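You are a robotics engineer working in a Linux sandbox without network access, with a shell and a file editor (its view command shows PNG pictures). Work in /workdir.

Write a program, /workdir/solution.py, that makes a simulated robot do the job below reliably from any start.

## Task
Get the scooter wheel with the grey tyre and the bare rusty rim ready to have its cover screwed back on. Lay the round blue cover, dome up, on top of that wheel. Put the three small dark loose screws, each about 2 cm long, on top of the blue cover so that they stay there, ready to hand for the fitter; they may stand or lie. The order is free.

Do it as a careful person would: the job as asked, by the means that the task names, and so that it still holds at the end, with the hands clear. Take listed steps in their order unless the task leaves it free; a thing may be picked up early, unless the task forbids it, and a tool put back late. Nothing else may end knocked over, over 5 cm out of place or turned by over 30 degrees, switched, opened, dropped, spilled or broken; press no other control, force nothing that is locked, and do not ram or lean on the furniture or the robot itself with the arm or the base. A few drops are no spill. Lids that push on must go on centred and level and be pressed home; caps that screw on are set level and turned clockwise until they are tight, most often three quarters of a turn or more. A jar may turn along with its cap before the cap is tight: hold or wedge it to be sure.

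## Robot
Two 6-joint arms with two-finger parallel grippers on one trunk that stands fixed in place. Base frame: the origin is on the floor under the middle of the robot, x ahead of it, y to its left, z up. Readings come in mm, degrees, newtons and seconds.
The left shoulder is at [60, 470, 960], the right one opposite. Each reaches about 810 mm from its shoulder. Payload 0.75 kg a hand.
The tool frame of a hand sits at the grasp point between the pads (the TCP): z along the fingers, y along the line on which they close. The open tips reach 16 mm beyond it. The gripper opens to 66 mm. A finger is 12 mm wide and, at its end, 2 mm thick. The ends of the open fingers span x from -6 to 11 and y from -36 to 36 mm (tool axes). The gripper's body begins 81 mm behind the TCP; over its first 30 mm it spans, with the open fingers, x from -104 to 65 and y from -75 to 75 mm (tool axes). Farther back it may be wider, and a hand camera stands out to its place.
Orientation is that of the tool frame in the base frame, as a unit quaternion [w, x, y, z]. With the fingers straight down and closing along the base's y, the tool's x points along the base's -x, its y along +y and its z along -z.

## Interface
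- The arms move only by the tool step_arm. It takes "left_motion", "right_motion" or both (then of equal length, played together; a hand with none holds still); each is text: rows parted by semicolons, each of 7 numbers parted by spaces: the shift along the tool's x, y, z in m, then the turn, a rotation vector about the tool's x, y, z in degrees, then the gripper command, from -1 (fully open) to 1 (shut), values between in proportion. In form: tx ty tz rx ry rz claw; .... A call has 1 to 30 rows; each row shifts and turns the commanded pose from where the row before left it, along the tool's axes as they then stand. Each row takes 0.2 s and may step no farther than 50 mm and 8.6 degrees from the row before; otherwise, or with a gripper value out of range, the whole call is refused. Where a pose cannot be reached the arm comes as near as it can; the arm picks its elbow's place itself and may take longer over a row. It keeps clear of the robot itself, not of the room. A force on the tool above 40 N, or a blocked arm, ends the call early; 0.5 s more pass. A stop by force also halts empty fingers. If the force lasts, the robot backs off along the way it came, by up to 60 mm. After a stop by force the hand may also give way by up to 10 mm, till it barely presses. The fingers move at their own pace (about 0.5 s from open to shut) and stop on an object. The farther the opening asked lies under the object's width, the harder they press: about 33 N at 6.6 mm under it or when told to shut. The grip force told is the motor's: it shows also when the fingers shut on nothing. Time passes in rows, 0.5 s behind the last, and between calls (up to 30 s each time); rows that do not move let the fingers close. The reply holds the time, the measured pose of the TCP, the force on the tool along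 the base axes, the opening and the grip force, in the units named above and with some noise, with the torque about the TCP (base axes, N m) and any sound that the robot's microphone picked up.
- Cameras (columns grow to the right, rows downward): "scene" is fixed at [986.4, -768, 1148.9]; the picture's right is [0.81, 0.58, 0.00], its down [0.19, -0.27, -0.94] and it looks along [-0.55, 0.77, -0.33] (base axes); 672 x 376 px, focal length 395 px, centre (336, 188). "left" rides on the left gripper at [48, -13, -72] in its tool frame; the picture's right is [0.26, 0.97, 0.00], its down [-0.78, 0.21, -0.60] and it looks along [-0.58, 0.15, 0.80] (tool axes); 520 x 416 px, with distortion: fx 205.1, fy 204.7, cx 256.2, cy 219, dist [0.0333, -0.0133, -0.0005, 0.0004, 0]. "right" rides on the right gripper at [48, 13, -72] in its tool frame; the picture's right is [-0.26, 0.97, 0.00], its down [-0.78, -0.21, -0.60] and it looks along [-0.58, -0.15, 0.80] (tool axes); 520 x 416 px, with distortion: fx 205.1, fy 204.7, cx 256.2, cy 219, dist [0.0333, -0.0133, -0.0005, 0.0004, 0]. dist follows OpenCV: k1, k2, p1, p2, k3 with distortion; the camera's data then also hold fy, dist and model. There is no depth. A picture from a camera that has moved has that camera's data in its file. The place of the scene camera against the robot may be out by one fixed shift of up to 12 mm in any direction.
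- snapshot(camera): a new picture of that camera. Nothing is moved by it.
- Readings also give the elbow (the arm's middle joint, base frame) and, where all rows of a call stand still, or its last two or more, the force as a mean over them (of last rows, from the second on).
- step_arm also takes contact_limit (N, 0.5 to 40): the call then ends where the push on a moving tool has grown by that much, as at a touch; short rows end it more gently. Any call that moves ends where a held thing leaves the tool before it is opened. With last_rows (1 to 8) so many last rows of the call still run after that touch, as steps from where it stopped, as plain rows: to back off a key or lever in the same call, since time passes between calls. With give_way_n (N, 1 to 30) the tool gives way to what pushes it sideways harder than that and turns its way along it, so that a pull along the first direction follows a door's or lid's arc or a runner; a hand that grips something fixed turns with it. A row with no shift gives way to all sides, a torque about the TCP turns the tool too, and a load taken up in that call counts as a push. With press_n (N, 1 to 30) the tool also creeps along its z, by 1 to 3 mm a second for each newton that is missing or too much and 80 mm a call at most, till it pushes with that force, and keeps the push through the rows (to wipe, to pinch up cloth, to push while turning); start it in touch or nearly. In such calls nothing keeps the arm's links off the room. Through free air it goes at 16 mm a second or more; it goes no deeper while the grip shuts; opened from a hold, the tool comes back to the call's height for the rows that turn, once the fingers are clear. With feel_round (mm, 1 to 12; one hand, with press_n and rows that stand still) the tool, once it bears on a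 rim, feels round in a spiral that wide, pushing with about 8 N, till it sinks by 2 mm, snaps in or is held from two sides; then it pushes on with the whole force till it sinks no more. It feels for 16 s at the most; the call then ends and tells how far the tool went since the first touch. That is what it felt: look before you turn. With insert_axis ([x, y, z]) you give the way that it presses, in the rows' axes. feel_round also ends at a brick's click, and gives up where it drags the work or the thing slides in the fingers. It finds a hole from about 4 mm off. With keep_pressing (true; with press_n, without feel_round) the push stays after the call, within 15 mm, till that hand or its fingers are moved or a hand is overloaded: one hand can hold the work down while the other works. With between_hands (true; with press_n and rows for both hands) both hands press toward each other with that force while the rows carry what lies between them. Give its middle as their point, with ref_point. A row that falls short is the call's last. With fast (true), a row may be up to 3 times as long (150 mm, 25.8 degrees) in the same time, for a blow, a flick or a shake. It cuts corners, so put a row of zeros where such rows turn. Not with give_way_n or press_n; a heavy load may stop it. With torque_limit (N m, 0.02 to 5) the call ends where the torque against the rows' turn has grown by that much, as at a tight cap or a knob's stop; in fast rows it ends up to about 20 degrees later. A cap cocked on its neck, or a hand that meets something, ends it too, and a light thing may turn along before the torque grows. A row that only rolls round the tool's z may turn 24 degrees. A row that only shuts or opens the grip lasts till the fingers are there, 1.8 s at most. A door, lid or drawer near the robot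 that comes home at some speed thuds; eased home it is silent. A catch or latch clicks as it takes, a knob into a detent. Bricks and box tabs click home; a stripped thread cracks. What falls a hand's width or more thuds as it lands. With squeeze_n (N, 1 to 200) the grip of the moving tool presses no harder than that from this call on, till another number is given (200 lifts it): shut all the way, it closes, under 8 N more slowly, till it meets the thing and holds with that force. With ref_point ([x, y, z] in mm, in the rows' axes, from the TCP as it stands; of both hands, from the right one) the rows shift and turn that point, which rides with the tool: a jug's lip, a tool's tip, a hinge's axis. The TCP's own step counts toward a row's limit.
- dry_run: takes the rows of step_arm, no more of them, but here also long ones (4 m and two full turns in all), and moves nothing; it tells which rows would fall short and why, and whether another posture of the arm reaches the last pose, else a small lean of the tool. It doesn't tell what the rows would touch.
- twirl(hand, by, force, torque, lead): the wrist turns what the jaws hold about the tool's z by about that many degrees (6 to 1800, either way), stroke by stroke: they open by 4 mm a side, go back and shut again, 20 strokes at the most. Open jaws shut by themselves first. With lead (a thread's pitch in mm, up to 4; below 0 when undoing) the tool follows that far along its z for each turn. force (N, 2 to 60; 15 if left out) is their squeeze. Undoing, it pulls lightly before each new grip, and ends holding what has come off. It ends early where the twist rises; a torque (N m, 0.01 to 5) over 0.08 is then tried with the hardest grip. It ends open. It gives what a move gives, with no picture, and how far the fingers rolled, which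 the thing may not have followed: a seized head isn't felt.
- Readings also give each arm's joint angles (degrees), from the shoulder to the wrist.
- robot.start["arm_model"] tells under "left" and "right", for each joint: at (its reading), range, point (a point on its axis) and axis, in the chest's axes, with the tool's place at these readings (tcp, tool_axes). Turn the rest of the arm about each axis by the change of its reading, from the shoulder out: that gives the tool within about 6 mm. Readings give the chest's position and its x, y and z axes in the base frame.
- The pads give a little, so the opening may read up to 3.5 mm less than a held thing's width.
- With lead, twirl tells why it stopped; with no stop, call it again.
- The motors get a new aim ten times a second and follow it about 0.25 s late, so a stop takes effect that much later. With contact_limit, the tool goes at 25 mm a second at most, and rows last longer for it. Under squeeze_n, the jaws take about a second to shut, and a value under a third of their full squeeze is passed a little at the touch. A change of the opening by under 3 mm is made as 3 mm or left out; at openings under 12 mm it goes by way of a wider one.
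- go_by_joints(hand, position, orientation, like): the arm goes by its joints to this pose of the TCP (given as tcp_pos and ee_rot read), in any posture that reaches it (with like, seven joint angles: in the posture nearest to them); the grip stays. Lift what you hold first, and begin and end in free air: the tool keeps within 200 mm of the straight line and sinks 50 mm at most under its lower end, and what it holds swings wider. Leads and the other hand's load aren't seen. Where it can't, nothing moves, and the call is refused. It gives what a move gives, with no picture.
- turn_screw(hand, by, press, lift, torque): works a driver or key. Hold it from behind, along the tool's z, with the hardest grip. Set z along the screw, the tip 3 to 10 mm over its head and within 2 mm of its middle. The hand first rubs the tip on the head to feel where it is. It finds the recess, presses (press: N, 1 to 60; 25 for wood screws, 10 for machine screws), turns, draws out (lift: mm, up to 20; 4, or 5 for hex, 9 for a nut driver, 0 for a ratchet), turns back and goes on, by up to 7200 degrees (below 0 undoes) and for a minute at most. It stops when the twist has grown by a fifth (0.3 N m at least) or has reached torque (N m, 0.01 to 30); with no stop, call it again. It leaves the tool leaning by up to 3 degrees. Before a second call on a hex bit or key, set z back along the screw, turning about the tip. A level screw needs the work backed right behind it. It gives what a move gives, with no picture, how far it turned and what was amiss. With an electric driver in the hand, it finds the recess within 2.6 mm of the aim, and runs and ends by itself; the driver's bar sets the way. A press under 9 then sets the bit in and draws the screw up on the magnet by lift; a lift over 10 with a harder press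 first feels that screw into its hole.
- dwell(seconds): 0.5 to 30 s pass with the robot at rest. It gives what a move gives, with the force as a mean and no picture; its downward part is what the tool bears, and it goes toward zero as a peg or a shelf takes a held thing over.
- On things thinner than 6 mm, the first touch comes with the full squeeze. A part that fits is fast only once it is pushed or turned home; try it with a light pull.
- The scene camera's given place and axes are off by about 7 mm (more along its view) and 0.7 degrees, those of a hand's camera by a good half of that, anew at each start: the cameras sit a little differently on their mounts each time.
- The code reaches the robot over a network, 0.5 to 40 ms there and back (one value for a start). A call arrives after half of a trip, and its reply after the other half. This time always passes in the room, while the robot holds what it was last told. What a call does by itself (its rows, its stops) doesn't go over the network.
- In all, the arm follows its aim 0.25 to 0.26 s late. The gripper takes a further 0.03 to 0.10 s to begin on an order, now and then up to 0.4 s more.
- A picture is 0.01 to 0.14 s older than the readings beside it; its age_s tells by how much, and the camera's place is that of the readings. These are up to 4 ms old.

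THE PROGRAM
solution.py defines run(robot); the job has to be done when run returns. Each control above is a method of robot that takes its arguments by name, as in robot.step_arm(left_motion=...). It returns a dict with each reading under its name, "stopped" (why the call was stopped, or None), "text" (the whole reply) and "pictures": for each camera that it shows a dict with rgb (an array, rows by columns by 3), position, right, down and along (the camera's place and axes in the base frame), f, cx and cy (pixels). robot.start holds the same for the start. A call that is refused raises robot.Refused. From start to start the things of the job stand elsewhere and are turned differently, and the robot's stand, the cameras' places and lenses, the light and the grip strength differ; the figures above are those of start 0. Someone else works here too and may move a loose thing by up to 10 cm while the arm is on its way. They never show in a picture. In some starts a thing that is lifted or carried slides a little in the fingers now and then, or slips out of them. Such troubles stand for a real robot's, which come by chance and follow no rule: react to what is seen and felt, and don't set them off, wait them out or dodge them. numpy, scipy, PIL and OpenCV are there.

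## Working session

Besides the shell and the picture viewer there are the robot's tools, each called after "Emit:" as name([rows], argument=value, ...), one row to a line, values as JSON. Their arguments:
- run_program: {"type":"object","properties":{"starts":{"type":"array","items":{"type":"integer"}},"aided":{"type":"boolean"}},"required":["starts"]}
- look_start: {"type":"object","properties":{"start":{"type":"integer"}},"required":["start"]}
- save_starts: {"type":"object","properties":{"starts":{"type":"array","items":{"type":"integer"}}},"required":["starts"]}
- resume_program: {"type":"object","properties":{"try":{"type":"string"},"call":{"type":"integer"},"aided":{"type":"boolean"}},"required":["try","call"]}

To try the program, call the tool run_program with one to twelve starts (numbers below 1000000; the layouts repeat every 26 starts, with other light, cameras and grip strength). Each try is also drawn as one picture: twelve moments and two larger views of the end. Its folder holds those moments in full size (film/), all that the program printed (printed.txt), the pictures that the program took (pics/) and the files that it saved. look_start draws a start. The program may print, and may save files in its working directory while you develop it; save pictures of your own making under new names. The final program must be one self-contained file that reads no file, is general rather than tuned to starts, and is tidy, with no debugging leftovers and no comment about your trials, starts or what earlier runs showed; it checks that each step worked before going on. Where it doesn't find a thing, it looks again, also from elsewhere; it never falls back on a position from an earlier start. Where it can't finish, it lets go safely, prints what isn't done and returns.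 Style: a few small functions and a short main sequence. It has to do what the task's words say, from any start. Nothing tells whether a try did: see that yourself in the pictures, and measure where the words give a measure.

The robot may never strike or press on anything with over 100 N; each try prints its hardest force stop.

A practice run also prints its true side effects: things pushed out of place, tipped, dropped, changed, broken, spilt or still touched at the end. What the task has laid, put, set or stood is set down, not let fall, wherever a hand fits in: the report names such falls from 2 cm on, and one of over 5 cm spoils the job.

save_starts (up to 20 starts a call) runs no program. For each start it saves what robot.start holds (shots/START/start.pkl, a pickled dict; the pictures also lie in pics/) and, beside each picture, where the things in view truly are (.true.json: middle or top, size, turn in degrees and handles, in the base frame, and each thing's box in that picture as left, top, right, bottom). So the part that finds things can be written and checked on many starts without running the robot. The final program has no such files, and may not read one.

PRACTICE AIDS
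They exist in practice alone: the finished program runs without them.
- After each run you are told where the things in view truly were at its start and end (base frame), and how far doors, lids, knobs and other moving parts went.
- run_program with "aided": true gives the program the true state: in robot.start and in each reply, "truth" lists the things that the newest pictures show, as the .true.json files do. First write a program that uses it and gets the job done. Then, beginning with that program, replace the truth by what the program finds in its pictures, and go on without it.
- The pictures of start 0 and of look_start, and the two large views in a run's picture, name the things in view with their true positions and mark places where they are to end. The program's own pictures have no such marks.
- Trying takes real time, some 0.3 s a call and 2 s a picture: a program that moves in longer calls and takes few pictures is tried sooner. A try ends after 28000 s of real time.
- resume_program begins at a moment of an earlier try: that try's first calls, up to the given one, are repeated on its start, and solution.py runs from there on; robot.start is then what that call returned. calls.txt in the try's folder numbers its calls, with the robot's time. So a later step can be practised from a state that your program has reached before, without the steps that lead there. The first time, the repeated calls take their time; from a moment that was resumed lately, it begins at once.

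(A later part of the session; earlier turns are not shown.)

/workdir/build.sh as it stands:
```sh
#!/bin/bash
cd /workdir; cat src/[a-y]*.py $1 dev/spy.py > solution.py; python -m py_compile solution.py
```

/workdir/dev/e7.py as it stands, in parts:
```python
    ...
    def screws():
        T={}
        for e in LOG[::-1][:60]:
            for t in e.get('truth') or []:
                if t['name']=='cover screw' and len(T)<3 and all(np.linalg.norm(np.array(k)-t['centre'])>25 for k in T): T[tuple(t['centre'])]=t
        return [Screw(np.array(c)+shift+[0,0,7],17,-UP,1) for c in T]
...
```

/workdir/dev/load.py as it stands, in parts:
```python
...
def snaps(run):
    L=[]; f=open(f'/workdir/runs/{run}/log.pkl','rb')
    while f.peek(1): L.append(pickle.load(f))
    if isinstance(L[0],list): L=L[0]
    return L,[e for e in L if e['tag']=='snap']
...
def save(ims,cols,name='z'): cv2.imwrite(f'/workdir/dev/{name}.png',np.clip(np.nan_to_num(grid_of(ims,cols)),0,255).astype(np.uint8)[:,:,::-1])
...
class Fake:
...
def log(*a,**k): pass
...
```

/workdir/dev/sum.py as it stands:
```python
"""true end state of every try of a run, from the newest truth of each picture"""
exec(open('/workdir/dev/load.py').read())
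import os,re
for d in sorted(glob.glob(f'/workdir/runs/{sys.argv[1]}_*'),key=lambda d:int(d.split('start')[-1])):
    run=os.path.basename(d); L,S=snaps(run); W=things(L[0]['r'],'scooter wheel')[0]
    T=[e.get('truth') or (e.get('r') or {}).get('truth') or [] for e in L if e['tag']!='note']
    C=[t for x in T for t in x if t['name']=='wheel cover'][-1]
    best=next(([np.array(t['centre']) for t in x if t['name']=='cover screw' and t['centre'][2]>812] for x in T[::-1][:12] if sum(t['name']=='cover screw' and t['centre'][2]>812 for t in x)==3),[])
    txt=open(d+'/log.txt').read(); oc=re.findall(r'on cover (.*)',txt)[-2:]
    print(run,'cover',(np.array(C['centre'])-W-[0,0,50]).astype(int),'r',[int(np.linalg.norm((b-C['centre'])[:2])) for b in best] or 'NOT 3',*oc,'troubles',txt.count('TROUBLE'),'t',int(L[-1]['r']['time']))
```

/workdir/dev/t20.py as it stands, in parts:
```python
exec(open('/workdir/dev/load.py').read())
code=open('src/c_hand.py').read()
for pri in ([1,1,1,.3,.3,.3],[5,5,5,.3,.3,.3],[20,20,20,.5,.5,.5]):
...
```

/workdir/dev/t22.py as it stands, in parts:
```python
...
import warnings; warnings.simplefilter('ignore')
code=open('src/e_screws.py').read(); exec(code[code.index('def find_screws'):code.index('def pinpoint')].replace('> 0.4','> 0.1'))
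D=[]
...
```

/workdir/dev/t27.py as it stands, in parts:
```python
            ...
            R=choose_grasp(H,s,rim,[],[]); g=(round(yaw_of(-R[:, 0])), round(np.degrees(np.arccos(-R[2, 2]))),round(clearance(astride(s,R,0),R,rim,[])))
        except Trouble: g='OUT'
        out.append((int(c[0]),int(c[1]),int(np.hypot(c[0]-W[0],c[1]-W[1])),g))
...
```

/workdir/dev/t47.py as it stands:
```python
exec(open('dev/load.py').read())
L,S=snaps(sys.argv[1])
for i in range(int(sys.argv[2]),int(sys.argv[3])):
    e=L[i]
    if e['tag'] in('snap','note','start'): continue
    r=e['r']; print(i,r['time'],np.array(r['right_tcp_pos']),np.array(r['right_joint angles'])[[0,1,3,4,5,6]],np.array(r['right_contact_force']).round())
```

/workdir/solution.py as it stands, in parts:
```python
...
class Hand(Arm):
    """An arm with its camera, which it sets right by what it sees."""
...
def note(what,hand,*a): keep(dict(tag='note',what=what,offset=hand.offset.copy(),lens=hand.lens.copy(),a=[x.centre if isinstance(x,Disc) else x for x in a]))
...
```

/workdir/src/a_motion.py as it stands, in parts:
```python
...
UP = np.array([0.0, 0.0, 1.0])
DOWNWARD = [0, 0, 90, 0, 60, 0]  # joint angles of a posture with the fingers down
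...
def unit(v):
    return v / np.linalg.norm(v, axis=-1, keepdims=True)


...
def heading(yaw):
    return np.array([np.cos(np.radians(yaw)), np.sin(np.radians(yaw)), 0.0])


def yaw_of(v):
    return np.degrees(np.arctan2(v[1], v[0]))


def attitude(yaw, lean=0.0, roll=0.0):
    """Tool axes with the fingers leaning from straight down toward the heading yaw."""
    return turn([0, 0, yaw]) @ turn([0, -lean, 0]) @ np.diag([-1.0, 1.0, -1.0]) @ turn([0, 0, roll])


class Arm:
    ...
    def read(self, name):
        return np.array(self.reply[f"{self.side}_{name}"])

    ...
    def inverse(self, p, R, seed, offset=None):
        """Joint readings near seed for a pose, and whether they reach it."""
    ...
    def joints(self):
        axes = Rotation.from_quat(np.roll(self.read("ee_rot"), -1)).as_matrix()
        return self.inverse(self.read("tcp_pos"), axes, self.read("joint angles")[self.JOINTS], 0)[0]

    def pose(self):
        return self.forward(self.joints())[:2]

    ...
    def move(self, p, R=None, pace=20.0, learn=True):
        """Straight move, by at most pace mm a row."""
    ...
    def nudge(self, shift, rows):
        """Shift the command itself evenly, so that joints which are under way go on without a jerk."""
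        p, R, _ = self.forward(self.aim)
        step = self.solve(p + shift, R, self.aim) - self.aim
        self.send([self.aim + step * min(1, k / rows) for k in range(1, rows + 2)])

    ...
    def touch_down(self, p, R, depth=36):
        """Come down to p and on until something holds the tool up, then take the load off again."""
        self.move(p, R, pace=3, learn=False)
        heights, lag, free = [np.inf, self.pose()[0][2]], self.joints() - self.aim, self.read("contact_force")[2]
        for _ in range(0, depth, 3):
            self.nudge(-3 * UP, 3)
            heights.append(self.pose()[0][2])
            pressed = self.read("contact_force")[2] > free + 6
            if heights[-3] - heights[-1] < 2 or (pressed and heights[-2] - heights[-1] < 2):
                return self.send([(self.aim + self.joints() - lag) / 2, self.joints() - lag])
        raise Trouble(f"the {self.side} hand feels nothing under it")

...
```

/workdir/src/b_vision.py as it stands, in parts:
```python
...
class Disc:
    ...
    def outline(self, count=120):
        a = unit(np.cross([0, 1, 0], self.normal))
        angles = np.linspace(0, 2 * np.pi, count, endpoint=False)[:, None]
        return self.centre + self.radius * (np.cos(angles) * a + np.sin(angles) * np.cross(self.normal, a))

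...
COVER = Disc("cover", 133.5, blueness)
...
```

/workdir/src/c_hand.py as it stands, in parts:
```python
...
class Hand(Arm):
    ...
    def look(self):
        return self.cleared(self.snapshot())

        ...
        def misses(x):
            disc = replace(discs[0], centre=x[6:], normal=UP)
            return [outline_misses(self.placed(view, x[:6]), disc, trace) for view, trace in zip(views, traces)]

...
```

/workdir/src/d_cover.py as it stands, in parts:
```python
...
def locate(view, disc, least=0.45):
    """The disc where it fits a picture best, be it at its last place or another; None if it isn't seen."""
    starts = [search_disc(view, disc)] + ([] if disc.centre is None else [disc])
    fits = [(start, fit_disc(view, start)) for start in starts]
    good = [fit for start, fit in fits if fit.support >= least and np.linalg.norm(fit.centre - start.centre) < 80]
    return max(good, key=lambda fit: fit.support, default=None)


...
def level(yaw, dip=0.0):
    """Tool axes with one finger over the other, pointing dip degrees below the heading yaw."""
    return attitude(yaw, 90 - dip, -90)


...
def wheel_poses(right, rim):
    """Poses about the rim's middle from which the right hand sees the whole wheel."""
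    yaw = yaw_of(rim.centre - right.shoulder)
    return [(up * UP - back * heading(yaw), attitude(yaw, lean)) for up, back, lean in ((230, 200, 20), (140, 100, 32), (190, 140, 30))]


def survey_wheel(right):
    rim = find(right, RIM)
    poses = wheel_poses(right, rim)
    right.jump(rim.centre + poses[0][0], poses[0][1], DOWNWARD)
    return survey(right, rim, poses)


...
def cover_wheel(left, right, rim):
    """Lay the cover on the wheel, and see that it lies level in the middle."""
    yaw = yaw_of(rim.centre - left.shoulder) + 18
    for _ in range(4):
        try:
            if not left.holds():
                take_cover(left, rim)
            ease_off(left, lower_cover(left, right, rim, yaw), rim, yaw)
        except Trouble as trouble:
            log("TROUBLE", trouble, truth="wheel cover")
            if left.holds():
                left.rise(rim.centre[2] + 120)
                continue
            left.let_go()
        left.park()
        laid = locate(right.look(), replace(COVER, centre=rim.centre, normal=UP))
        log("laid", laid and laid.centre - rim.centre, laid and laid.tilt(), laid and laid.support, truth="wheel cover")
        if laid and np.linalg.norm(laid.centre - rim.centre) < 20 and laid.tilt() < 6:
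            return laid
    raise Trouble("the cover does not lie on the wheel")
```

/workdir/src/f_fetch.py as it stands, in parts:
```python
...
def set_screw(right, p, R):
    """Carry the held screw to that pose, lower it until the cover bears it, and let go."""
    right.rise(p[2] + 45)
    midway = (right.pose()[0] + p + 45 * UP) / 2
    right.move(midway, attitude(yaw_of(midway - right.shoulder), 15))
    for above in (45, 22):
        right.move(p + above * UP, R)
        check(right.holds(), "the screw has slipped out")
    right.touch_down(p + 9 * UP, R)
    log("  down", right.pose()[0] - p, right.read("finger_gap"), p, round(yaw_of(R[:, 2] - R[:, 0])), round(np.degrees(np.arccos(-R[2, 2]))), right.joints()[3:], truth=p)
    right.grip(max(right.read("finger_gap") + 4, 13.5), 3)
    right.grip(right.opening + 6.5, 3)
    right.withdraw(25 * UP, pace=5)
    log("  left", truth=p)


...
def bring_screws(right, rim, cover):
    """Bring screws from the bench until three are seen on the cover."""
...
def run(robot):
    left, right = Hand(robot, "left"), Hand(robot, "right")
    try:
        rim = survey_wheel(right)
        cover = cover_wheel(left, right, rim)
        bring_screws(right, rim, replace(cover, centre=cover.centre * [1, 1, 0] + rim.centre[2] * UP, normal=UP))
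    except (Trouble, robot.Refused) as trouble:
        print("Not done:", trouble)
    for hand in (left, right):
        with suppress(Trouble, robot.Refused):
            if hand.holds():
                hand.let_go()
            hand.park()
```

```bash
cd /workdir && cat > dev/t48.py <<'E'
exec(open('dev/load.py').read())
import re
out=[]
for d in sorted(sum((glob.glob(f'runs/{p}_*') for p in sys.argv[1:]),[])):
    L,S=snaps(d[5:])
    for m in re.finditer(r'\[(\d+)\]   (bench|down) (\S+)',open(d+'/log.txt').read()):
        i=int(m[1])-2; seq=[]
        while L[i]['tag']=='step_arm' and L[i]['kw']['right_motion'].count(';')==3 and len(seq)<14: seq.insert(0,L[i]['r']); i-=1
        seq.insert(0,L[i]['r'])
        z=np.array([r['right_tcp_pos'][2] for r in seq]); f=np.array([r['right_contact_force'][2] for r in seq])
        out.append((m[2],d[5:],np.round(-np.diff(z),1),np.round(f-f[0])[1:],m[3]))
print(len(out))
for k in('bench','down'):
    print(k,np.unique([o[3][-1] for o in out if o[0]==k],return_counts=True))
for o in out:
    if o[3][-1]<4: print(*o)
E
python dev/t48.py 020 021 024
```

```text
152
bench (array([  0.,   3.,   4.,   5.,   6.,   7.,   8.,   9.,  10.,  11.,  12.,  13.,  16.,  17.,  20.]), array([  1,   1,   2,   2,  10,  13,  13,  10,   9,   5,   6,   1,   1,   2,   1]))
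down (array([-0.,  1.,  2.,  3.,  4.,  5.,  6.,  7., 10.]), array([  1,   4,   9,  15,  19,  16,   9,   1,   1]))
down 020_start20 [ 3.3  3.1  3.   0.1  0.4] [ 0.  0.  2.  2.  3.] [-0.
down 020_start21 [ 4.6  1.5  1.5  0.1] [-0. -0. -0.  1.] [-0.9
down 020_start21 [ 2.5  1.9  1.8  0.1] [-1. -0.  1.  3.] [
down 020_start34 [ 2.5  3.4  3.3 -0.1 -0.2] [ 1.  2.  2.  2.  3.] [
down 020_start36 [ 3.7  3.4  1.7 -0. ] [-0.  1.  2.  3.] [0.2
down 020_start36 [ 1.4  5.5  0.3  0.5] [ 1.  0.  0.  1.] [3.
down 020_start37 [ 2.9  3.4  1.7 -0. ] [ 0.  2.  3.  3.] [0.6
down 020_start37 [ 5.4  2.5  2.  -0. ] [-2. -2. -0. -0.] [
down 021_start25 [ 2.6  2.6  4.4  1.1  0.1] [-0.  1.  0.  1.  2.] [
down 021_start26 [ 4.1  2.4  1.3  0.3] [-2. -1.  0.  2.] [0.1
down 021_start27 [ 3.5  2.2  0.3 -0.1] [ 0.  2.  4.  3.] [
bench 021_start27 [ 3.3  3.   2.4  2.1  0.9 -0. ] [-2. -0.  0. -1.  2.  3.] -0.32
down 021_start32 [ 1.8  2.4  1.7  0.1] [ 1.  0.  1.  2.] [-0.2
down 021_start32 [ 0.4  3.3  5.1  2.2  0.3  0.1] [ 1.  1.  0.  1.  1.  3.] [
down 021_start32 [ 3.3  1.8  3.6  2.2 -0.1  0.2] [-0. -1. -1.  0.  0.  3.] [-1.6
down 021_start34 [ 2.2  3.2  1.   0.2] [ 0.  1.  0.  2.] [0.1
down 021_start37 [ 3.5  1.4  2.6  0.1  0.2] [ 0. -1.  2.  4.  3.] [
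down 024_start105 [ 3.2  2.   1.6  1.5  0.1] [ 1.  0.  1.  2.  3.] [
down 024_start105 [ 2.4  3.4  7.1 -0.   0.1] [-1.  1. -1. -0.  1.] [-0.6
down 024_start105 [ 4.1  4.8  2.6 -0.3  0.1] [-1. -0. -0.  1.  3.] [
down 024_start107 [ 2.1  3.8  1.4 -0.1] [-0.  0.  2.  1.] [
down 024_start107 [ 3.3  2.4  2.9  0.4  0.3] [-0.  0.  0.  1.  2.] [-0.4
down 024_start108 [ 2.9  2.8  3.2 -0.2 -0.2] [ 0.  1.  2.  3.  3.] [
down 024_start108 [ 5.3  2.1  1.8  0.1] [-1.  0.  1.  2.] [0.1
bench 024_start109 [-0.1  1.7] [-1.  0.] 8.5
down 024_start109 [ 1.5  4.3  0.9  0.3] [-1. -0. -0.  2.] [
down 024_start110 [ 2.9  1.1  1.7  1.1  0.1] [-1.  1.  0.  2.  3.] [1.6
down 024_start111 [ 3.2  3.2  2.8  1.   0.1] [-1. -1. -1.  1.  2.] [
down 024_start111 [ 3.5  2.4  1.7  2.8  0.4  0.1] [ 0.  0.  0.  0.  2.  3.] [-0.2
down 024_start111 [ 2.2  2.4  0.1  0.3] [-1.  0.  3.  3.] [-0.
down 024_start112 [ 2.5  2.9  2.6  1.7 -0.1] [ 0. -1. -0. -0.  2.] [
```

```bash
cd /workdir && python - <<'E'
def sub(f,a,b):
    s=open(f).read(); assert s.count(a)==1,(f,a,s.count(a)); open(f,'w').write(s.replace(a,b))
A='src/a_motion.py'
sub(A,'''        heights, lag, free = [np.inf, self.pose()[0][2]], self.joints() - self.aim, self.read("contact_force")[2]
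        for _ in range(0, depth, 3):
            self.nudge(-3 * UP, 3)
            heights.append(self.pose()[0][2])
            pressed = self.read("contact_force")[2] > free + 6
            if heights[-3] - heights[-1] < 2 or (pressed and heights[-2] - heights[-1] < 2):
''','''        lag, free, steps = self.joints() - self.aim, self.read("contact_force")[2], []
        for _ in range(0, depth, 3):
            height = self.pose()[0][2]
            self.nudge(-3 * UP, 3)
            steps.append(height - self.pose()[0][2])
            stalled = len(steps) > 2 and steps[-1] < 0.7 and sum(steps[-2:]) < 2
            pressed = steps[-1] < 2 and self.read("contact_force")[2] > free + 6
            if stalled or pressed:
''')
E
./build.sh
```

```text
(no output)
```

Emit:
run_program(starts=[113,114,115,116,117,118,119,120,121], aided=true)

```text
start 113: the program ran to its end; ended at 360 s after 270 calls; force stops 0; side effects: none; picture: runs/025_start113/film.png
truly, at the start (base frame, mm): wheel cover middle [500.0, 240.0, 901.0], turned -90.0 degrees; scooter wheel middle [470.0, -70.0, 767.0], turned -90.0 degrees; cover screw middle [490.0, -378.0, 730.0], turned -66.0 degrees; cover screw middle [407.0, -314.0, 730.0], turned 104.0 degrees; cover screw middle [521.0, -410.0, 730.0], turned 11.0 degrees; spark plug middle [641.0, 551.0, 926.0], turned -90.0 degrees; old engine middle [686.0, 744.0, 852.0], turned -90.0 degrees
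truly, at the end (base frame, mm): wheel cover middle [469.0, -65.0, 817.0], turned -77.0 degrees; scooter wheel middle [470.0, -70.0, 767.0], turned -90.0 degrees; cover screw middle [440.0, -37.0, 830.0], turned -111.0 degrees; cover screw middle [437.0, -78.0, 829.0], turned 109.0 degrees; cover screw middle [445.0, -100.0, 829.0], turned 132.0 degrees; spark plug middle [641.0, 551.0, 926.0], turned -90.0 degrees; grease tin middle [500.0, 240.0, 809.0], turned -90.0 degrees; clutch cover middle [456.0, -667.0, 740.0], turned -90.0 degrees
truly, parts that move: wheel axle turns from 0 (shut) to 360 (open) degrees: 0 at the start, 0 to 0 on the way, 0 at the end

start 114: the program ran to its end; ended at 501 s after 318 calls; force stops 0; side effects: none; picture: runs/025_start114/film.png
truly, at the start (base frame, mm): wheel cover middle [550.0, 340.0, 901.0], turned -90.0 degrees; scooter wheel middle [550.0, 28.0, 767.0], turned -179.0 degrees; cover screw middle [482.0, -218.0, 730.0], turned -174.0 degrees; cover screw middle [430.0, -220.0, 730.0], turned -90.0 degrees; cover screw middle [553.0, -302.0, 730.0], turned 107.0 degrees; spark plug middle [691.0, 651.0, 926.0], turned -90.0 degrees; old engine middle [736.0, 844.0, 852.0], turned -90.0 degrees
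truly, at the end (base frame, mm): wheel cover middle [547.0, 31.0, 817.0], turned -68.0 degrees; scooter wheel middle [550.0, 28.0, 767.0], turned -179.0 degrees; grease tin middle [550.0, 340.0, 809.0], turned -90.0 degrees; clutch cover middle [506.0, -567.0, 740.0], turned -90.0 degrees; spark plug middle [691.0, 651.0, 926.0], turned -90.0 degrees; clutch bell middle [509.0, -687.0, 740.0], turned -90.0 degrees
truly, parts that move: wheel axle turns from 0 (shut) to 360 (open) degrees: 0 at the start, 0 to 0 on the way, 0 at the end
TROUBLE the screw is not where it was seen
TROUBLE the screw is held end to end and has to be taken anew

start 115: the program ran to its end; ended at 333 s after 240 calls; force stops 0; side effects: none; picture: runs/025_start115/film.png
truly, at the start (base frame, mm): wheel cover middle [550.0, 290.0, 901.0], turned -90.0 degrees; scooter wheel middle [520.0, -20.0, 767.0], turned -90.0 degrees; cover screw middle [469.0, -259.0, 730.0], turned 74.0 degrees; cover screw middle [403.0, -296.0, 730.0], turned -55.0 degrees; cover screw middle [542.0, -338.0, 730.0], turned 113.0 degrees; old engine middle [736.0, 794.0, 852.0], turned -90.0 degrees; spark plug middle [691.0, 601.0, 926.0], turned -90.0 degrees
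truly, at the end (base frame, mm): wheel cover middle [519.0, -17.0, 817.0], turned -72.0 degrees; scooter wheel middle [520.0, -20.0, 767.0], turned -90.0 degrees; cover screw middle [499.0, -52.0, 829.0], turned 156.0 degrees; grease tin middle [550.0, 290.0, 809.0], turned -90.0 degrees; spark plug middle [691.0, 601.0, 926.0], turned -90.0 degrees; clutch cover middle [506.0, -617.0, 740.0], turned -90.0 degrees
truly, parts that move: wheel axle turns from 0 (shut) to 360 (open) degrees: 0 at the start, 0 to 0 on the way, 0 at the end

start 116: the program ran to its end; ended at 450 s after 300 calls; force stops 0; side effects: none; picture: runs/025_start116/film.png
truly, at the start (base frame, mm): wheel cover middle [500.0, 290.0, 901.0], turned -90.0 degrees; scooter wheel middle [470.0, -20.0, 767.0], turned -90.0 degrees; cover screw middle [516.0, -334.0, 730.0], turned 87.0 degrees; cover screw middle [405.0, -258.0, 730.0], turned 2.0 degrees; cover screw middle [578.0, -349.0, 730.0], turned 53.0 degrees; grease tin middle [500.0, 290.0, 809.0], turned -90.0 degrees
truly, at the end (base frame, mm): wheel cover middle [467.0, -18.0, 817.0], turned -74.0 degrees; scooter wheel middle [470.0, -20.0, 767.0], turned -90.0 degrees; cover screw middle [444.0, -34.0, 830.0], turned 121.0 degrees; cover screw middle [485.0, 13.0, 831.0], turned 90.0 degrees; cover screw middle [437.0, -7.0, 830.0], turned 49.0 degrees; spark plug middle [641.0, 601.0, 926.0], turned -90.0 degrees; grease tin middle [500.0, 290.0, 809.0], turned -90.0 degrees; clutch cover middle [456.0, -617.0, 740.0], turned -90.0 degrees; clutch bell middle [459.0, -736.0, 740.0], turned -90.0 degrees
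truly, parts that move: wheel axle turns from 0 (shut) to 360 (open) degrees: 0 at the start, 0 to 0 on the way, 0 at the end
TROUBLE the screw is not where it was seen

start 117: the program ran to its end; ended at 391 s after 282 calls; force stops 0; side effects: none; picture: runs/025_start117/film.png
truly, at the start (base frame, mm): wheel cover middle [500.0, 240.0, 901.0], turned -90.0 degrees; scooter wheel middle [470.0, -70.0, 767.0], turned -90.0 degrees; cover screw middle [427.0, -352.0, 730.0], turned -174.0 degrees; cover screw middle [338.0, -335.0, 730.0], turned 9.0 degrees; cover screw middle [484.0, -396.0, 730.0], turned 143.0 degrees; spark plug middle [641.0, 551.0, 926.0], turned -90.0 degrees; old engine middle [686.0, 744.0, 852.0], turned -90.0 degrees
truly, at the end (base frame, mm): wheel cover middle [469.0, -66.0, 817.0], turned -78.0 degrees; scooter wheel middle [470.0, -70.0, 767.0], turned -90.0 degrees; cover screw middle [439.0, -99.0, 829.0], turned 150.0 degrees; cover screw middle [435.0, -75.0, 829.0], turned -47.0 degrees; cover screw middle [445.0, -42.0, 830.0], turned -153.0 degrees; spark plug middle [641.0, 551.0, 926.0], turned -90.0 degrees; grease tin middle [500.0, 240.0, 809.0], turned -90.0 degrees; clutch cover middle [456.0, -667.0, 740.0], turned -90.0 degrees; old engine middle [686.0, 744.0, 852.0], turned -90.0 degrees
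truly, parts that move: wheel axle turns from 0 (shut) to 360 (open) degrees: 0 at the start, 0 to 0 on the way, 0 at the end
TROUBLE the screw is not between the fingers

start 118: the program ran to its end; ended at 346 s after 254 calls; force stops 0; side effects: none; picture: runs/025_start118/film.png
truly, at the start (base frame, mm): wheel cover middle [600.0, 290.0, 901.0], turned -90.0 degrees; scooter wheel middle [570.0, -20.0, 767.0], turned -90.0 degrees; cover screw middle [565.0, -279.0, 730.0], turned -29.0 degrees; cover screw middle [497.0, -306.0, 730.0], turned -127.0 degrees; cover screw middle [661.0, -344.0, 730.0], turned -125.0 degrees; old engine middle [786.0, 794.0, 852.0], turned -90.0 degrees; spark plug middle [741.0, 601.0, 926.0], turned -90.0 degrees
truly, at the end (base frame, mm): wheel cover middle [570.0, -16.0, 817.0], turned -69.0 degrees; scooter wheel middle [570.0, -20.0, 767.0], turned -90.0 degrees; cover screw middle [553.0, -48.0, 830.0], turned -36.0 degrees; grease tin middle [600.0, 290.0, 809.0], turned -90.0 degrees; clutch cover middle [556.0, -617.0, 740.0], turned -90.0 degrees; spark plug middle [741.0, 601.0, 926.0], turned -90.0 degrees
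truly, parts that move: wheel axle turns from 0 (shut) to 360 (open) degrees: 0 at the start, 0 to 0 on the way, 0 at the end

start 119: the program ran to its end; ended at 326 s after 239 calls; force stops 0; side effects: none; picture: runs/025_start119/film.png
truly, at the start (base frame, mm): wheel cover middle [550.0, 340.0, 901.0], turned -90.0 degrees; scooter wheel middle [520.0, 30.0, 767.0], turned -90.0 degrees; cover screw middle [479.0, -215.0, 730.0], turned -108.0 degrees; cover screw middle [425.0, -212.0, 730.0], turned 175.0 degrees; cover screw middle [504.0, -360.0, 730.0], turned -53.0 degrees; spark plug middle [691.0, 651.0, 926.0], turned -90.0 degrees; old engine middle [736.0, 844.0, 852.0], turned -90.0 degrees
truly, at the end (base frame, mm): wheel cover middle [518.0, 33.0, 817.0], turned -68.0 degrees; scooter wheel middle [520.0, 30.0, 767.0], turned -90.0 degrees; cover screw middle [484.0, 34.0, 830.0], turned 113.0 degrees; cover screw middle [492.0, 12.0, 830.0], turned 127.0 degrees; grease tin middle [550.0, 340.0, 809.0], turned -90.0 degrees; clutch cover middle [506.0, -567.0, 740.0], turned -90.0 degrees; spark plug middle [691.0, 651.0, 926.0], turned -90.0 degrees; clutch bell middle [509.0, -686.0, 740.0], turned -90.0 degrees
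truly, parts that move: wheel axle turns from 0 (shut) to 360 (open) degrees: 0 at the start, 0 to 0 on the way, 0 at the end

start 120: the program ran to its end; ended at 599 s after 443 calls; force stops 0; side effects: none; picture: runs/025_start120/film.png
truly, at the start (base frame, mm): wheel cover middle [600.0, 340.0, 901.0], turned -90.0 degrees; scooter wheel middle [570.0, 30.0, 767.0], turned -90.0 degrees; cover screw middle [588.0, -221.0, 730.0], turned 31.0 degrees; cover screw middle [523.0, -232.0, 730.0], turned -103.0 degrees; cover screw middle [683.0, -255.0, 730.0], turned 144.0 degrees; old engine middle [786.0, 844.0, 852.0], turned -90.0 degrees; spark plug middle [741.0, 651.0, 926.0], turned -90.0 degrees
truly, at the end (base frame, mm): wheel cover middle [568.0, 33.0, 817.0], turned -67.0 degrees; scooter wheel middle [570.0, 30.0, 767.0], turned -90.0 degrees; cover screw middle [536.0, 23.0, 830.0], turned -64.0 degrees; cover screw middle [564.0, -19.0, 829.0], turned 169.0 degrees; grease tin middle [600.0, 340.0, 809.0], turned -90.0 degrees; clutch cover middle [556.0, -567.0, 740.0], turned -90.0 degrees; spark plug middle [741.0, 651.0, 926.0], turned -90.0 degrees
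truly, parts that move: wheel axle turns from 0 (shut) to 360 (open) degrees: 0 at the start, 0 to 0 on the way, 0 at the end
TROUBLE the right hand cannot reach [ 619. -132.  895.]
TROUBLE the right hand cannot reach [ 615. -136.  894.]

start 121: the program ran to its end; ended at 393 s after 264 calls; force stops 0; side effects: none; picture: runs/025_start121/film.png
truly, at the start (base frame, mm): wheel cover middle [550.0, 240.0, 901.0], turned -90.0 degrees; scooter wheel middle [520.0, -70.0, 767.0], turned -90.0 degrees; cover screw middle [481.0, -346.0, 730.0], turned 96.0 degrees; cover screw middle [377.0, -357.0, 730.0], turned -113.0 degrees; cover screw middle [661.0, -398.0, 730.0], turned -32.0 degrees; old engine middle [736.0, 744.0, 852.0], turned -90.0 degrees; spark plug middle [691.0, 551.0, 926.0], turned -90.0 degrees
truly, at the end (base frame, mm): wheel cover middle [519.0, -66.0, 817.0], turned -74.0 degrees; scooter wheel middle [520.0, -70.0, 767.0], turned -90.0 degrees; cover screw middle [486.0, -76.0, 829.0], turned 106.0 degrees; cover screw middle [492.0, -98.0, 829.0], turned -41.0 degrees; cover screw middle [507.0, -32.0, 829.0], turned -172.0 degrees; spark plug middle [691.0, 551.0, 926.0], turned -90.0 degrees; grease tin middle [550.0, 240.0, 809.0], turned -90.0 degrees; clutch cover middle [506.0, -667.0, 740.0], turned -90.0 degrees
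truly, parts that move: wheel axle turns from 0 (shut) to 360 (open) degrees: 0 at the start, 0 to 0 on the way, 0 at the end
```

```bash
cd /workdir && python dev/sum.py 025; grep -B5 -A8 TROUBLE runs/025_start117/log.txt | cut -c1-150; echo; tail -n +11 runs/025_start114/log.txt | grep -v "on cover\|align\|bench\|hover 95" | cut -c1-150 | head -40
```

```text
025_start113 cover [-1  5  0] r [40, 34, 42] [170 164 174] [206 204 113] troubles 0 t 359
025_start114 cover [-3  3  0] r [39, 33, 41] [172 150 117] [173 197 170] troubles 2 t 500
025_start115 cover [-1  3  0] r [47, 32, 40] [214 166 187] [219 233 255] troubles 0 t 333
025_start116 cover [-3  2  0] r [28, 35, 31] [150 154  97] [173 114  98] troubles 1 t 450
025_start117 cover [-1  4  0] r [44, 35, 33] [113 127 123] [195 175 109] troubles 1 t 391
025_start118 cover [ 0  4  0] r [36, 33, 44] [203 142 181] [202 213 226] troubles 0 t 345
025_start119 cover [-2  3  0] r [34, 33, 43] [137 132 132] [159 180 171] troubles 0 t 326
025_start120 cover [-2  3  0] r [33, 37, 52] [236 185 163] [186 223 226] troubles 2 t 598
025_start121 cover [-1  4  0] r [34, 41, 36] [144 135  75] [180 170 130] troubles 0 t 393
[142]  grasp 77 8 15.21
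[145]   hover 95 0.8 | [427, -352, 730] tilt 0 yaw -174.0
[147]   hover 45 0.86 | [427, -352, 730] tilt 0 yaw -174.0
[156]   bench -1.86 | [427, -352, 730] tilt 0 yaw -174.0
[157]   align 0.23 [ 4.9  4.9 -8.4] | [427, -352, 730] tilt 0 yaw -174.0
[157] TROUBLE the screw is not between the fingers
[166] on cover [122]
[166] on cover [172]
[185] loose [(65, 'S', 3), (69, 'S', 3)]
[185]  grasp 10 4 31.54
[188]   hover 95 0.83 | [484, -396, 730] tilt 0 yaw 143.0
[190]   hover 45 0.85 | [484, -396, 730] tilt 0 yaw 143.0
[198]   bench -2.57 | [484, -396, 730] tilt 0 yaw 143.0
[199]   align 0.76 [-3.9  0.5 -7.7] | [484, -396, 730] tilt 0 yaw 143.0

[80] loose [(73, 'S', 6), (72, 'S', 6), (54, 'S', 4)]
[80]  grasp 33 16 15.13
[85]   hover 45 0.9 | [430, -220, 730] tilt 0 yaw -90.0
[98]   grip 10.7 0 | [431, -220, 730] tilt 1 yaw -90.0
[109]   down [0.8 1.5 0.3] 10.7 [519.8   3.6 843. ] 35 48 [-38.7  15.8  50.6] | [525, 16, 836] tilt 33 yaw -85.0
[112]   left | [518, 14, 829] tilt 85 yaw -65.0
[138] loose [(70, 'S', 6), (54, 'S', 5)]
[138]  grasp 50 16 15.13
[143]   hover 45 0.07 | [559, -210, 725] tilt 79 yaw -108.0
[143] TROUBLE the screw is not where it was seen
[171] loose [(55, 'S', 4)]
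[171]  grasp 18 4 20.71
[176]   hover 45 0.7 | [553, -302, 730] tilt 0 yaw 107.0
[190]   grip 10.7 0 | [555, -301, 730] tilt 1 yaw 107.0
[201]   down [ 2.1 -0.7  0.8] 10.7 [535.7 -18.4 840.9] 65 48 [ 54.2  25.5 -66.6] | [538, -6, 834] tilt 46 yaw 135.0
[204]   left | [538, -10, 830] tilt 85 yaw 153.0
[230] loose []
[230] loose [(69, 'L', 3), (44, 'L', 179)]
[230]  grasp 87 16 15.13
[235]   hover 45 0.68 | [559, -210, 725] tilt 79 yaw -108.0
[250]   grip 19.3 -69 | [561, -210, 725] tilt 79 yaw -106.0
[252] TROUBLE the screw is held end to end and has to be taken anew
[288] loose [(39, 'S', 5)]
[288] loose [(70, 'L', 3), (40, 'L', 158)]
[288]  grasp 124 12 12.37
[294]   hover 45 0.7 | [561, -247, 725] tilt 79 yaw -106.0
[304]   grip 10.5 -47 | [564, -254, 726] tilt 83 yaw -154.0
[315]   down [1.2 2.  3.8] 10.4 [565.9  57.3 838.4] 55 48 [ 18.7  28.7 -20.6] | [563, 66, 835] tilt 49 yaw 137.0
[318]   left | [563, 67, 830] tilt 81 yaw 129.0
[329] MB 204 cpu 74.56
```

```bash
cd /workdir && python dev/t47.py 025_start117 144 157; cat > dev/t49.py <<'E'
exec(open('dev/load.py').read())
L,S=snaps(sys.argv[1]); ims=[]
for i in map(int,sys.argv[2:]):
    assert L[i]['tag']=='snap'; ims.append(L[i]['pic']['rgb'][60:330,110:410])
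save([cv2.resize(i,None,fx=1.5,fy=1.5) for i in ims],2)
E
python dev/t49.py 025_start117 146 156
```

```text
145 196.5 [ 427.4 -357.4  785.6] [ 13.1  23.2 116.7  13.   35.9 -76. ] [ 4. -0.  6.]
147 198.5 [ 426.3 -354.1  763.5] [ 13.6  26.6 116.8  14.1  32.5 -76.9] [ 2. -0.  6.]
148 200.6 [ 434.4 -351.3  753.3] [ 13.8  28.8 115.5  14.6  30.6 -77.3] [-11.  -3.   6.]
149 202.0 [ 435.7 -350.3  750.6] [ 13.8  29.3 115.5  15.3  29.9 -78. ] [-7. -2.  7.]
150 203.3 [ 435.9 -349.7  748.3] [ 13.8  29.7 115.4  15.8  29.5 -78.4] [-5. -1.  7.]
151 204.6 [ 435.9 -349.8  744.6] [ 13.8  30.3 115.4  16.1  28.9 -78.9] [-6. -0.  7.]
152 206.0 [ 435.9 -349.9  741.7] [ 13.8  30.7 115.4  16.2  28.6 -79.1] [-8.  0.  6.]
153 207.3 [ 435.9 -350.   738.6] [ 13.8  31.2 115.3  16.5  28.1 -79.4] [-8. -2.  6.]
154 208.7 [ 436.3 -350.1  738.1] [ 13.8  31.3 115.3  16.7  28.  -79.7] [-10.  -1.  13.]
155 209.6 [ 436.9 -350.   738.2] [ 13.6  31.4 115.2  17.2  28.  -80. ] [-12.  -4.  12.]
```

View /workdir/dev/z.png

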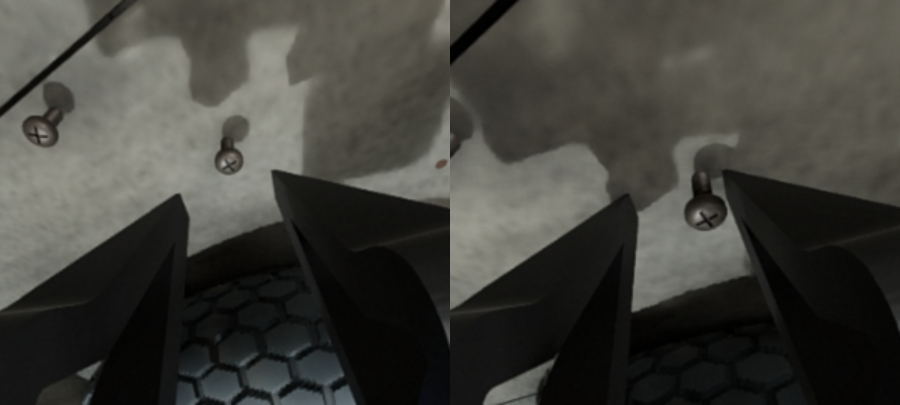

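```bash
cd /workdir && python - <<'E'
def sub(f,a,b):
    s=open(f).read(); assert s.count(a)==1,(f,a,s.count(a)); open(f,'w').write(s.replace(a,b))
A='src/a_motion.py'; F='src/f_fetch.py'; D='src/d_cover.py'; E='src/e_screws.py'
sub(F,'''    right.move(midway, attitude(yaw_of(midway - right.shoulder), 15))
''','''    out = midway - right.shoulder
    right.move(midway, attitude(yaw_of(out), np.interp(np.linalg.norm(out), [520, 660], [15, 40])))
''')
sub(F,'''    try:
        rim = survey_wheel(right)
        cover = cover_wheel(left, right, rim)
        bring_screws(right, rim, replace(cover, centre=cover.centre * [1, 1, 0] + rim.centre[2] * UP, normal=UP))
    except (Trouble, robot.Refused) as trouble:
        print("Not done:", trouble)
''','''    undone = "the cover is not on the wheel, nor are the screws on the cover"
    try:
        rim = survey_wheel(right)
        cover = cover_wheel(left, right, rim)
        undone = "the screws are not all on the cover"
        bring_screws(right, rim, cover)
    except (Trouble, robot.Refused) as trouble:
        print(f"Not done: {undone} ({trouble}).")
''')
sub(D,'''            return laid
''','''            return replace(rim, centre=np.r_[laid.centre[:2], rim.centre[2]])
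''')
sub(D,'replace(rim, centre=np.r_[laid.centre[:2], rim.centre[2]])','replace(laid, centre=np.r_[laid.centre[:2], rim.centre[2]], normal=UP)')
s=open(A).read()
open(A,'w').write('''"""Lay the blue cover on the scooter wheel, then put the three loose screws on the cover.

The left hand pinches the cover by its edge and tips it onto the rim while the right hand's camera
watches. The right hand then fetches the screws one by one and lays them on the dome, tip uphill.
Lengths are in mm and angles in degrees, in the base frame unless said otherwise.
"""

'''+s)
E
cat > final.sh <<'E'
#!/bin/bash
cd /workdir
cat src/[a-y]*.py | grep -v '^ *\(log\|note\)(' | python -c "
import sys,re
s=sys.stdin.read().replace('except Trouble as trouble:','except Trouble:')
open('solution.py','w').write(s)"
python -m py_compile solution.py; python -m pyflakes solution.py 2>/dev/null; wc -l solution.py; grep -n 'log(\|note(\|truth\|print' solution.py
E
chmod +x final.sh; ./final.sh; awk 'length>120' solution.py | wc -l; cat > dev/t50.py <<'E'
exec(open('/workdir/dev/load.py').read())
L,S=snaps('014_start2'); H=Hand(Fake(L),'right'); worst=[]
for W in ([470,-70],[470,30],[570,-70],[570,30]):
  for s in product((-230,-100,0,120,200),(-160,-240,-330,-440)):
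    for c in ((-40,0),(20,40),(20,-40)):
      m=np.array([*(np.array(W)+(np.array(s)+c)/2),893.]); out=m-H.shoulder
      q,ok=H.inverse(m,attitude(yaw_of(out),np.interp(np.linalg.norm(out),[520,660],[15,40])),DOWNWARD); worst.append((ok,*q,np.linalg.norm(out)))
worst=np.array(worst); print(worst.min(0),worst.max(0))
E
python dev/t50.py
```

```text
908 solution.py
631:    light = np.log(view.rgb + 8)
738:        dark = cv2.morphologyEx(np.log(blue + 8), cv2.MORPH_BLACKHAT, np.ones((25, 25))) > 0.6
903:        print(f"Not done: {undone} ({trouble}).")
9
[  0.   14.5  -4.6  15.4  -0.   31.1  -0.1 335.4] [  1.   56.8  67.  130.9   0.   56.1  -0.  763.2]
```

```bash
cd /workdir && awk 'length>120 {print FILENAME": "FNR": "$0}' solution.py; sed -n '/^def take_cover/,/^WHEEL_HEIGHT/p' solution.py
```

```text
solution.py: 70:         self.rest, self.limits, points, axes = (np.array(model[k])[self.JOINTS] for k in ("at", "range", "point", "axis"))
solution.py: 99:             q = np.clip(q + step * min(1, 15 / (np.abs(step).max() + 1e-9)), self.limits[:, 0] + 3, self.limits[:, 1] - 3)
solution.py: 335:     weight = np.maximum(fall - 0.6 * fall.max(1, keepdims=True), 0) * (np.abs(steps - steps[fall.argmax(1), None]) < 2.6)
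solution.py: 443:         return x[:6], replace(disc, support=min(np.mean(np.abs(m) < 1.5) * len(m) for m in misses(x)) / len(disc.outline()))
solution.py: 503:     return [(up * UP - back * heading(yaw), attitude(yaw, lean)) for up, back, lean in ((230, 200, 20), (140, 100, 32), (190, 140, 30))]
solution.py: 687:     rings = [replace(rim, radius=r, centre=rim.centre + z * UP).outline() for r, z in ((214, -45), (205, -15), (180, 4))]
solution.py: 729:     """Look at the cover from two sides: for each, where it is dark and where dull; and the points of slots and screws."""
solution.py: 784:     """Tool axes, upright if may be and unlike those that failed, with room round a screw and the fingers square to it."""
solution.py: 798:     """Come down on a screw, looking again on the way, till the fingers feel the bench; returns the screw at that level."""
def take_cover(left, rim):
    """Pinch the cover by its overhanging edge and lift it."""
    first = find(left, COVER)
    seen = locate(scene_view(left.robot), first)

    def check_unmoved():
        now = seen and locate(scene_view(left.robot), seen)
        check(not now or np.linalg.norm(now.centre - seen.centre) < 15, "the cover has been moved")

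    poses = [([-90, 40, 180], attitude(-22, 5)), ([-130, 90, 180], attitude(-35, 20))]
    left.opening = 66
    left.jump(first.centre + poses[0][0], poses[0][1], DOWNWARD)
    cover = survey(left, first, poses)
    check(cover.centre[2] > rim.centre[2] + 40, "the cover lies too low for the hand to get under its edge")
    ahead, R = heading(-47), level(-47, -6)
    left.move(cover.centre - 190 * ahead + 180 * UP)
    left.jump(cover.centre - 190 * ahead + 140 * UP, level(-47), SIDEWAYS)
    cover = survey(left, cover, [(140 * UP - 190 * ahead, level(-47, 10)), (90 * UP - 230 * ahead, level(-47)),
                                 (50 * UP - 175 * ahead, R)])
    left.move(cover.centre - 170 * ahead, R)
    check_unmoved()
    left.settle(cover.centre - PINCH * ahead + 3 * UP, R, 1.5, pace=10)
    check_unmoved()
    left.grip(12)
    left.grip(0, 6)
    check(left.holds(), "the fingers missed the cover")
    left.move(left.pose()[0] + 45 * UP, pace=8, learn=False)


def lower_cover(left, right, rim, yaw):
    """Bring the held cover down aslant till its far edge rests on the rim; returns where it then is."""
    ahead = heading(yaw)
    left.move((rim.centre - PINCH * ahead) * [1, 1, 0] + left.pose()[0][2] * UP, level(yaw, -6), pace=12)
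    held = locate(right.look(), replace(COVER, centre=left.pose()[0] + PINCH * ahead, normal=UP))
    for above in (38, 18, 3):
        check(held and left.holds(), "the cover is not in the hand")
        p, R = left.pose()
        slant = turn(max(18, held.tilt() - dip_of(R) + 7) * np.cross(UP, ahead))
        goal = replace(held, normal=slant @ UP,
                       centre=rim.centre + above * UP + (COVER.radius + 4) * ahead - COVER.radius * slant @ ahead)
        swing = turn(np.degrees(np.cross(held.normal, goal.normal)))
        left.settle(goal.centre + swing @ (p - held.centre), swing @ R, 1 + above / 10, pace=10)
        held = locate(right.look(), goal)
    check(held and left.holds(), "the cover is not in the hand")
    return held


def ease_off(left, held, rim, yaw):
    """Open and dip the fingers so that the cover's near edge slides down the lower one onto the rim."""
    (p, R), ahead, depth = left.pose(), heading(yaw), COVER.radius - PINCH
    edge = held.centre - COVER.radius * unit(ahead - held.normal * (ahead @ held.normal))
    shift = rim.centre - (COVER.radius - 4) * ahead + 37 * UP - edge
    dip, rest = dip_of(R), p - depth * R[:, 2]
    for share in (0.15, 0.35, 0.6, 1):
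        R, left.opening = level(yaw, dip + share * (43 - dip)), min(66, 4 + 110 * share)
        left.move(rest + share * shift + depth * R[:, 2] - left.opening / 2 * R[:, 1], R, pace=6)
    for _ in range(4):
        left.move(left.pose()[0] - 16 * ahead, R, pace=4)


def cover_wheel(left, right, rim):
    """Lay the cover on the wheel, and see that it lies level in the middle."""
    yaw = yaw_of(rim.centre - left.shoulder) + 18
    for _ in range(4):
        try:
            if not left.holds():
                take_cover(left, rim)
            ease_off(left, lower_cover(left, right, rim, yaw), rim, yaw)
        except Trouble:
            if left.holds():
                left.rise(rim.centre[2] + 120)
                continue
            left.let_go()
        left.park()
        laid = locate(right.look(), replace(COVER, centre=rim.centre, normal=UP))
        if laid and np.linalg.norm(laid.centre - rim.centre) < 20 and laid.tilt() < 6:
            return replace(laid, centre=np.r_[laid.centre[:2], rim.centre[2]], normal=UP)
    raise Trouble("the cover does not lie on the wheel")


WHEEL_HEIGHT = 90.0  # of the rim over the bench
```

```bash
cd /workdir && python - <<'E'
def sub(f,a,b):
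    s=open(f).read(); assert s.count(a)==1,(f,a,s.count(a)); open(f,'w').write(s.replace(a,b))
A='src/a_motion.py'; B='src/b_vision.py'; C='src/c_hand.py'; F='src/f_fetch.py'; D='src/d_cover.py'; E='src/e_screws.py'
sub(A,'''        self.rest, self.limits, points, axes = (np.array(model[k])[self.JOINTS] for k in ("at", "range", "point", "axis"))
        self.points, self.axes, self.shoulder = points + chest, unit(axes), points[1] + chest
''','''        self.rest, limits, points, axes = (np.array(model[k])[self.JOINTS] for k in ("at", "range", "point", "axis"))
        self.limits, self.points, self.axes = limits + [3, -3], points + chest, unit(axes)
        self.shoulder = self.points[1]
''')
sub(A,'self.limits[:, 0] + 3, self.limits[:, 1] - 3)','*self.limits.T)')
sub(B,'''    weight = np.maximum(fall - 0.6 * fall.max(1, keepdims=True), 0) * (np.abs(steps - steps[fall.argmax(1), None]) < 2.6)
''','''    near_peak = np.abs(steps - steps[fall.argmax(1), None]) < 2.6
    weight = np.maximum(fall - 0.6 * fall.max(1, keepdims=True), 0) * near_peak
''')
sub(C,'''        return x[:6], replace(disc, support=min(np.mean(np.abs(m) < 1.5) * len(m) for m in misses(x)) / len(disc.outline()))
''','''        fitting = min(np.sum(np.abs(miss) < 1.5) for miss in misses(x))
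        return x[:6], replace(disc, support=fitting / len(disc.outline()))
''')
sub(D,'''    return [(up * UP - back * heading(yaw), attitude(yaw, lean)) for up, back, lean in ((230, 200, 20), (140, 100, 32), (190, 140, 30))]
''','''    return [(up * UP - back * heading(yaw), attitude(yaw, lean))
            for up, back, lean in ((230, 200, 20), (140, 100, 32), (190, 140, 30))]
''')
sub(D,'''def survey_wheel(right):
''','''def survey_wheel(right):
    """Find the wheel's rim, and leave the right hand looking at it."""
''')
sub(D,'''def take_cover(left, rim):''','''def watch_cover(right, rim, cover):
    """The cover over the wheel as the right hand sees it, from a second place if need be; None if it doesn't."""
    for shift, R in wheel_poses(right, rim)[::2]:
        if found := locate(right.look(), cover):
            return found
        right.move(rim.centre + shift, R)
    return None


def take_cover(left, rim):''')
sub(D,'held = locate(right.look(), replace(COVER','held = watch_cover(right, rim, replace(COVER')
sub(D,'held = locate(right.look(), goal)','held = watch_cover(right, rim, goal)')
sub(D,'laid = locate(right.look(), replace(COVER','laid = watch_cover(right, rim, replace(COVER')
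sub(E,'''    rings = [replace(rim, radius=r, centre=rim.centre + z * UP).outline() for r, z in ((214, -45), (205, -15), (180, 4))]
    points = np.vstack(rings)
''','''    points = np.vstack([replace(rim, radius=radius, centre=rim.centre + height * UP).outline()
                        for radius, height in ((214, -45), (205, -15), (180, 4))])
''')
sub(E,'"""Look at the cover from two sides: for each, where it is dark and where dull; and the points of slots and screws."""','"""Maps of where the cover is dark and where dull, from two sides, and the points of its slots and screws."""')
sub(F,'"""Tool axes, upright if may be and unlike those that failed, with room round a screw and the fingers square to it."""','"""Tool axes with room round a screw and the fingers square to it, upright if may be and unlike failed ones."""')
sub(F,'"""Come down on a screw, looking again on the way, till the fingers feel the bench; returns the screw at that level."""','"""Come down by a screw, looking again on the way, till the fingers feel the bench; returns the screw on it."""')
E
./build.sh; awk 'length>120 {print FILENAME": "FNR": "$0}' src/*.py | grep -v ' log('
```

```text
(no output)
```

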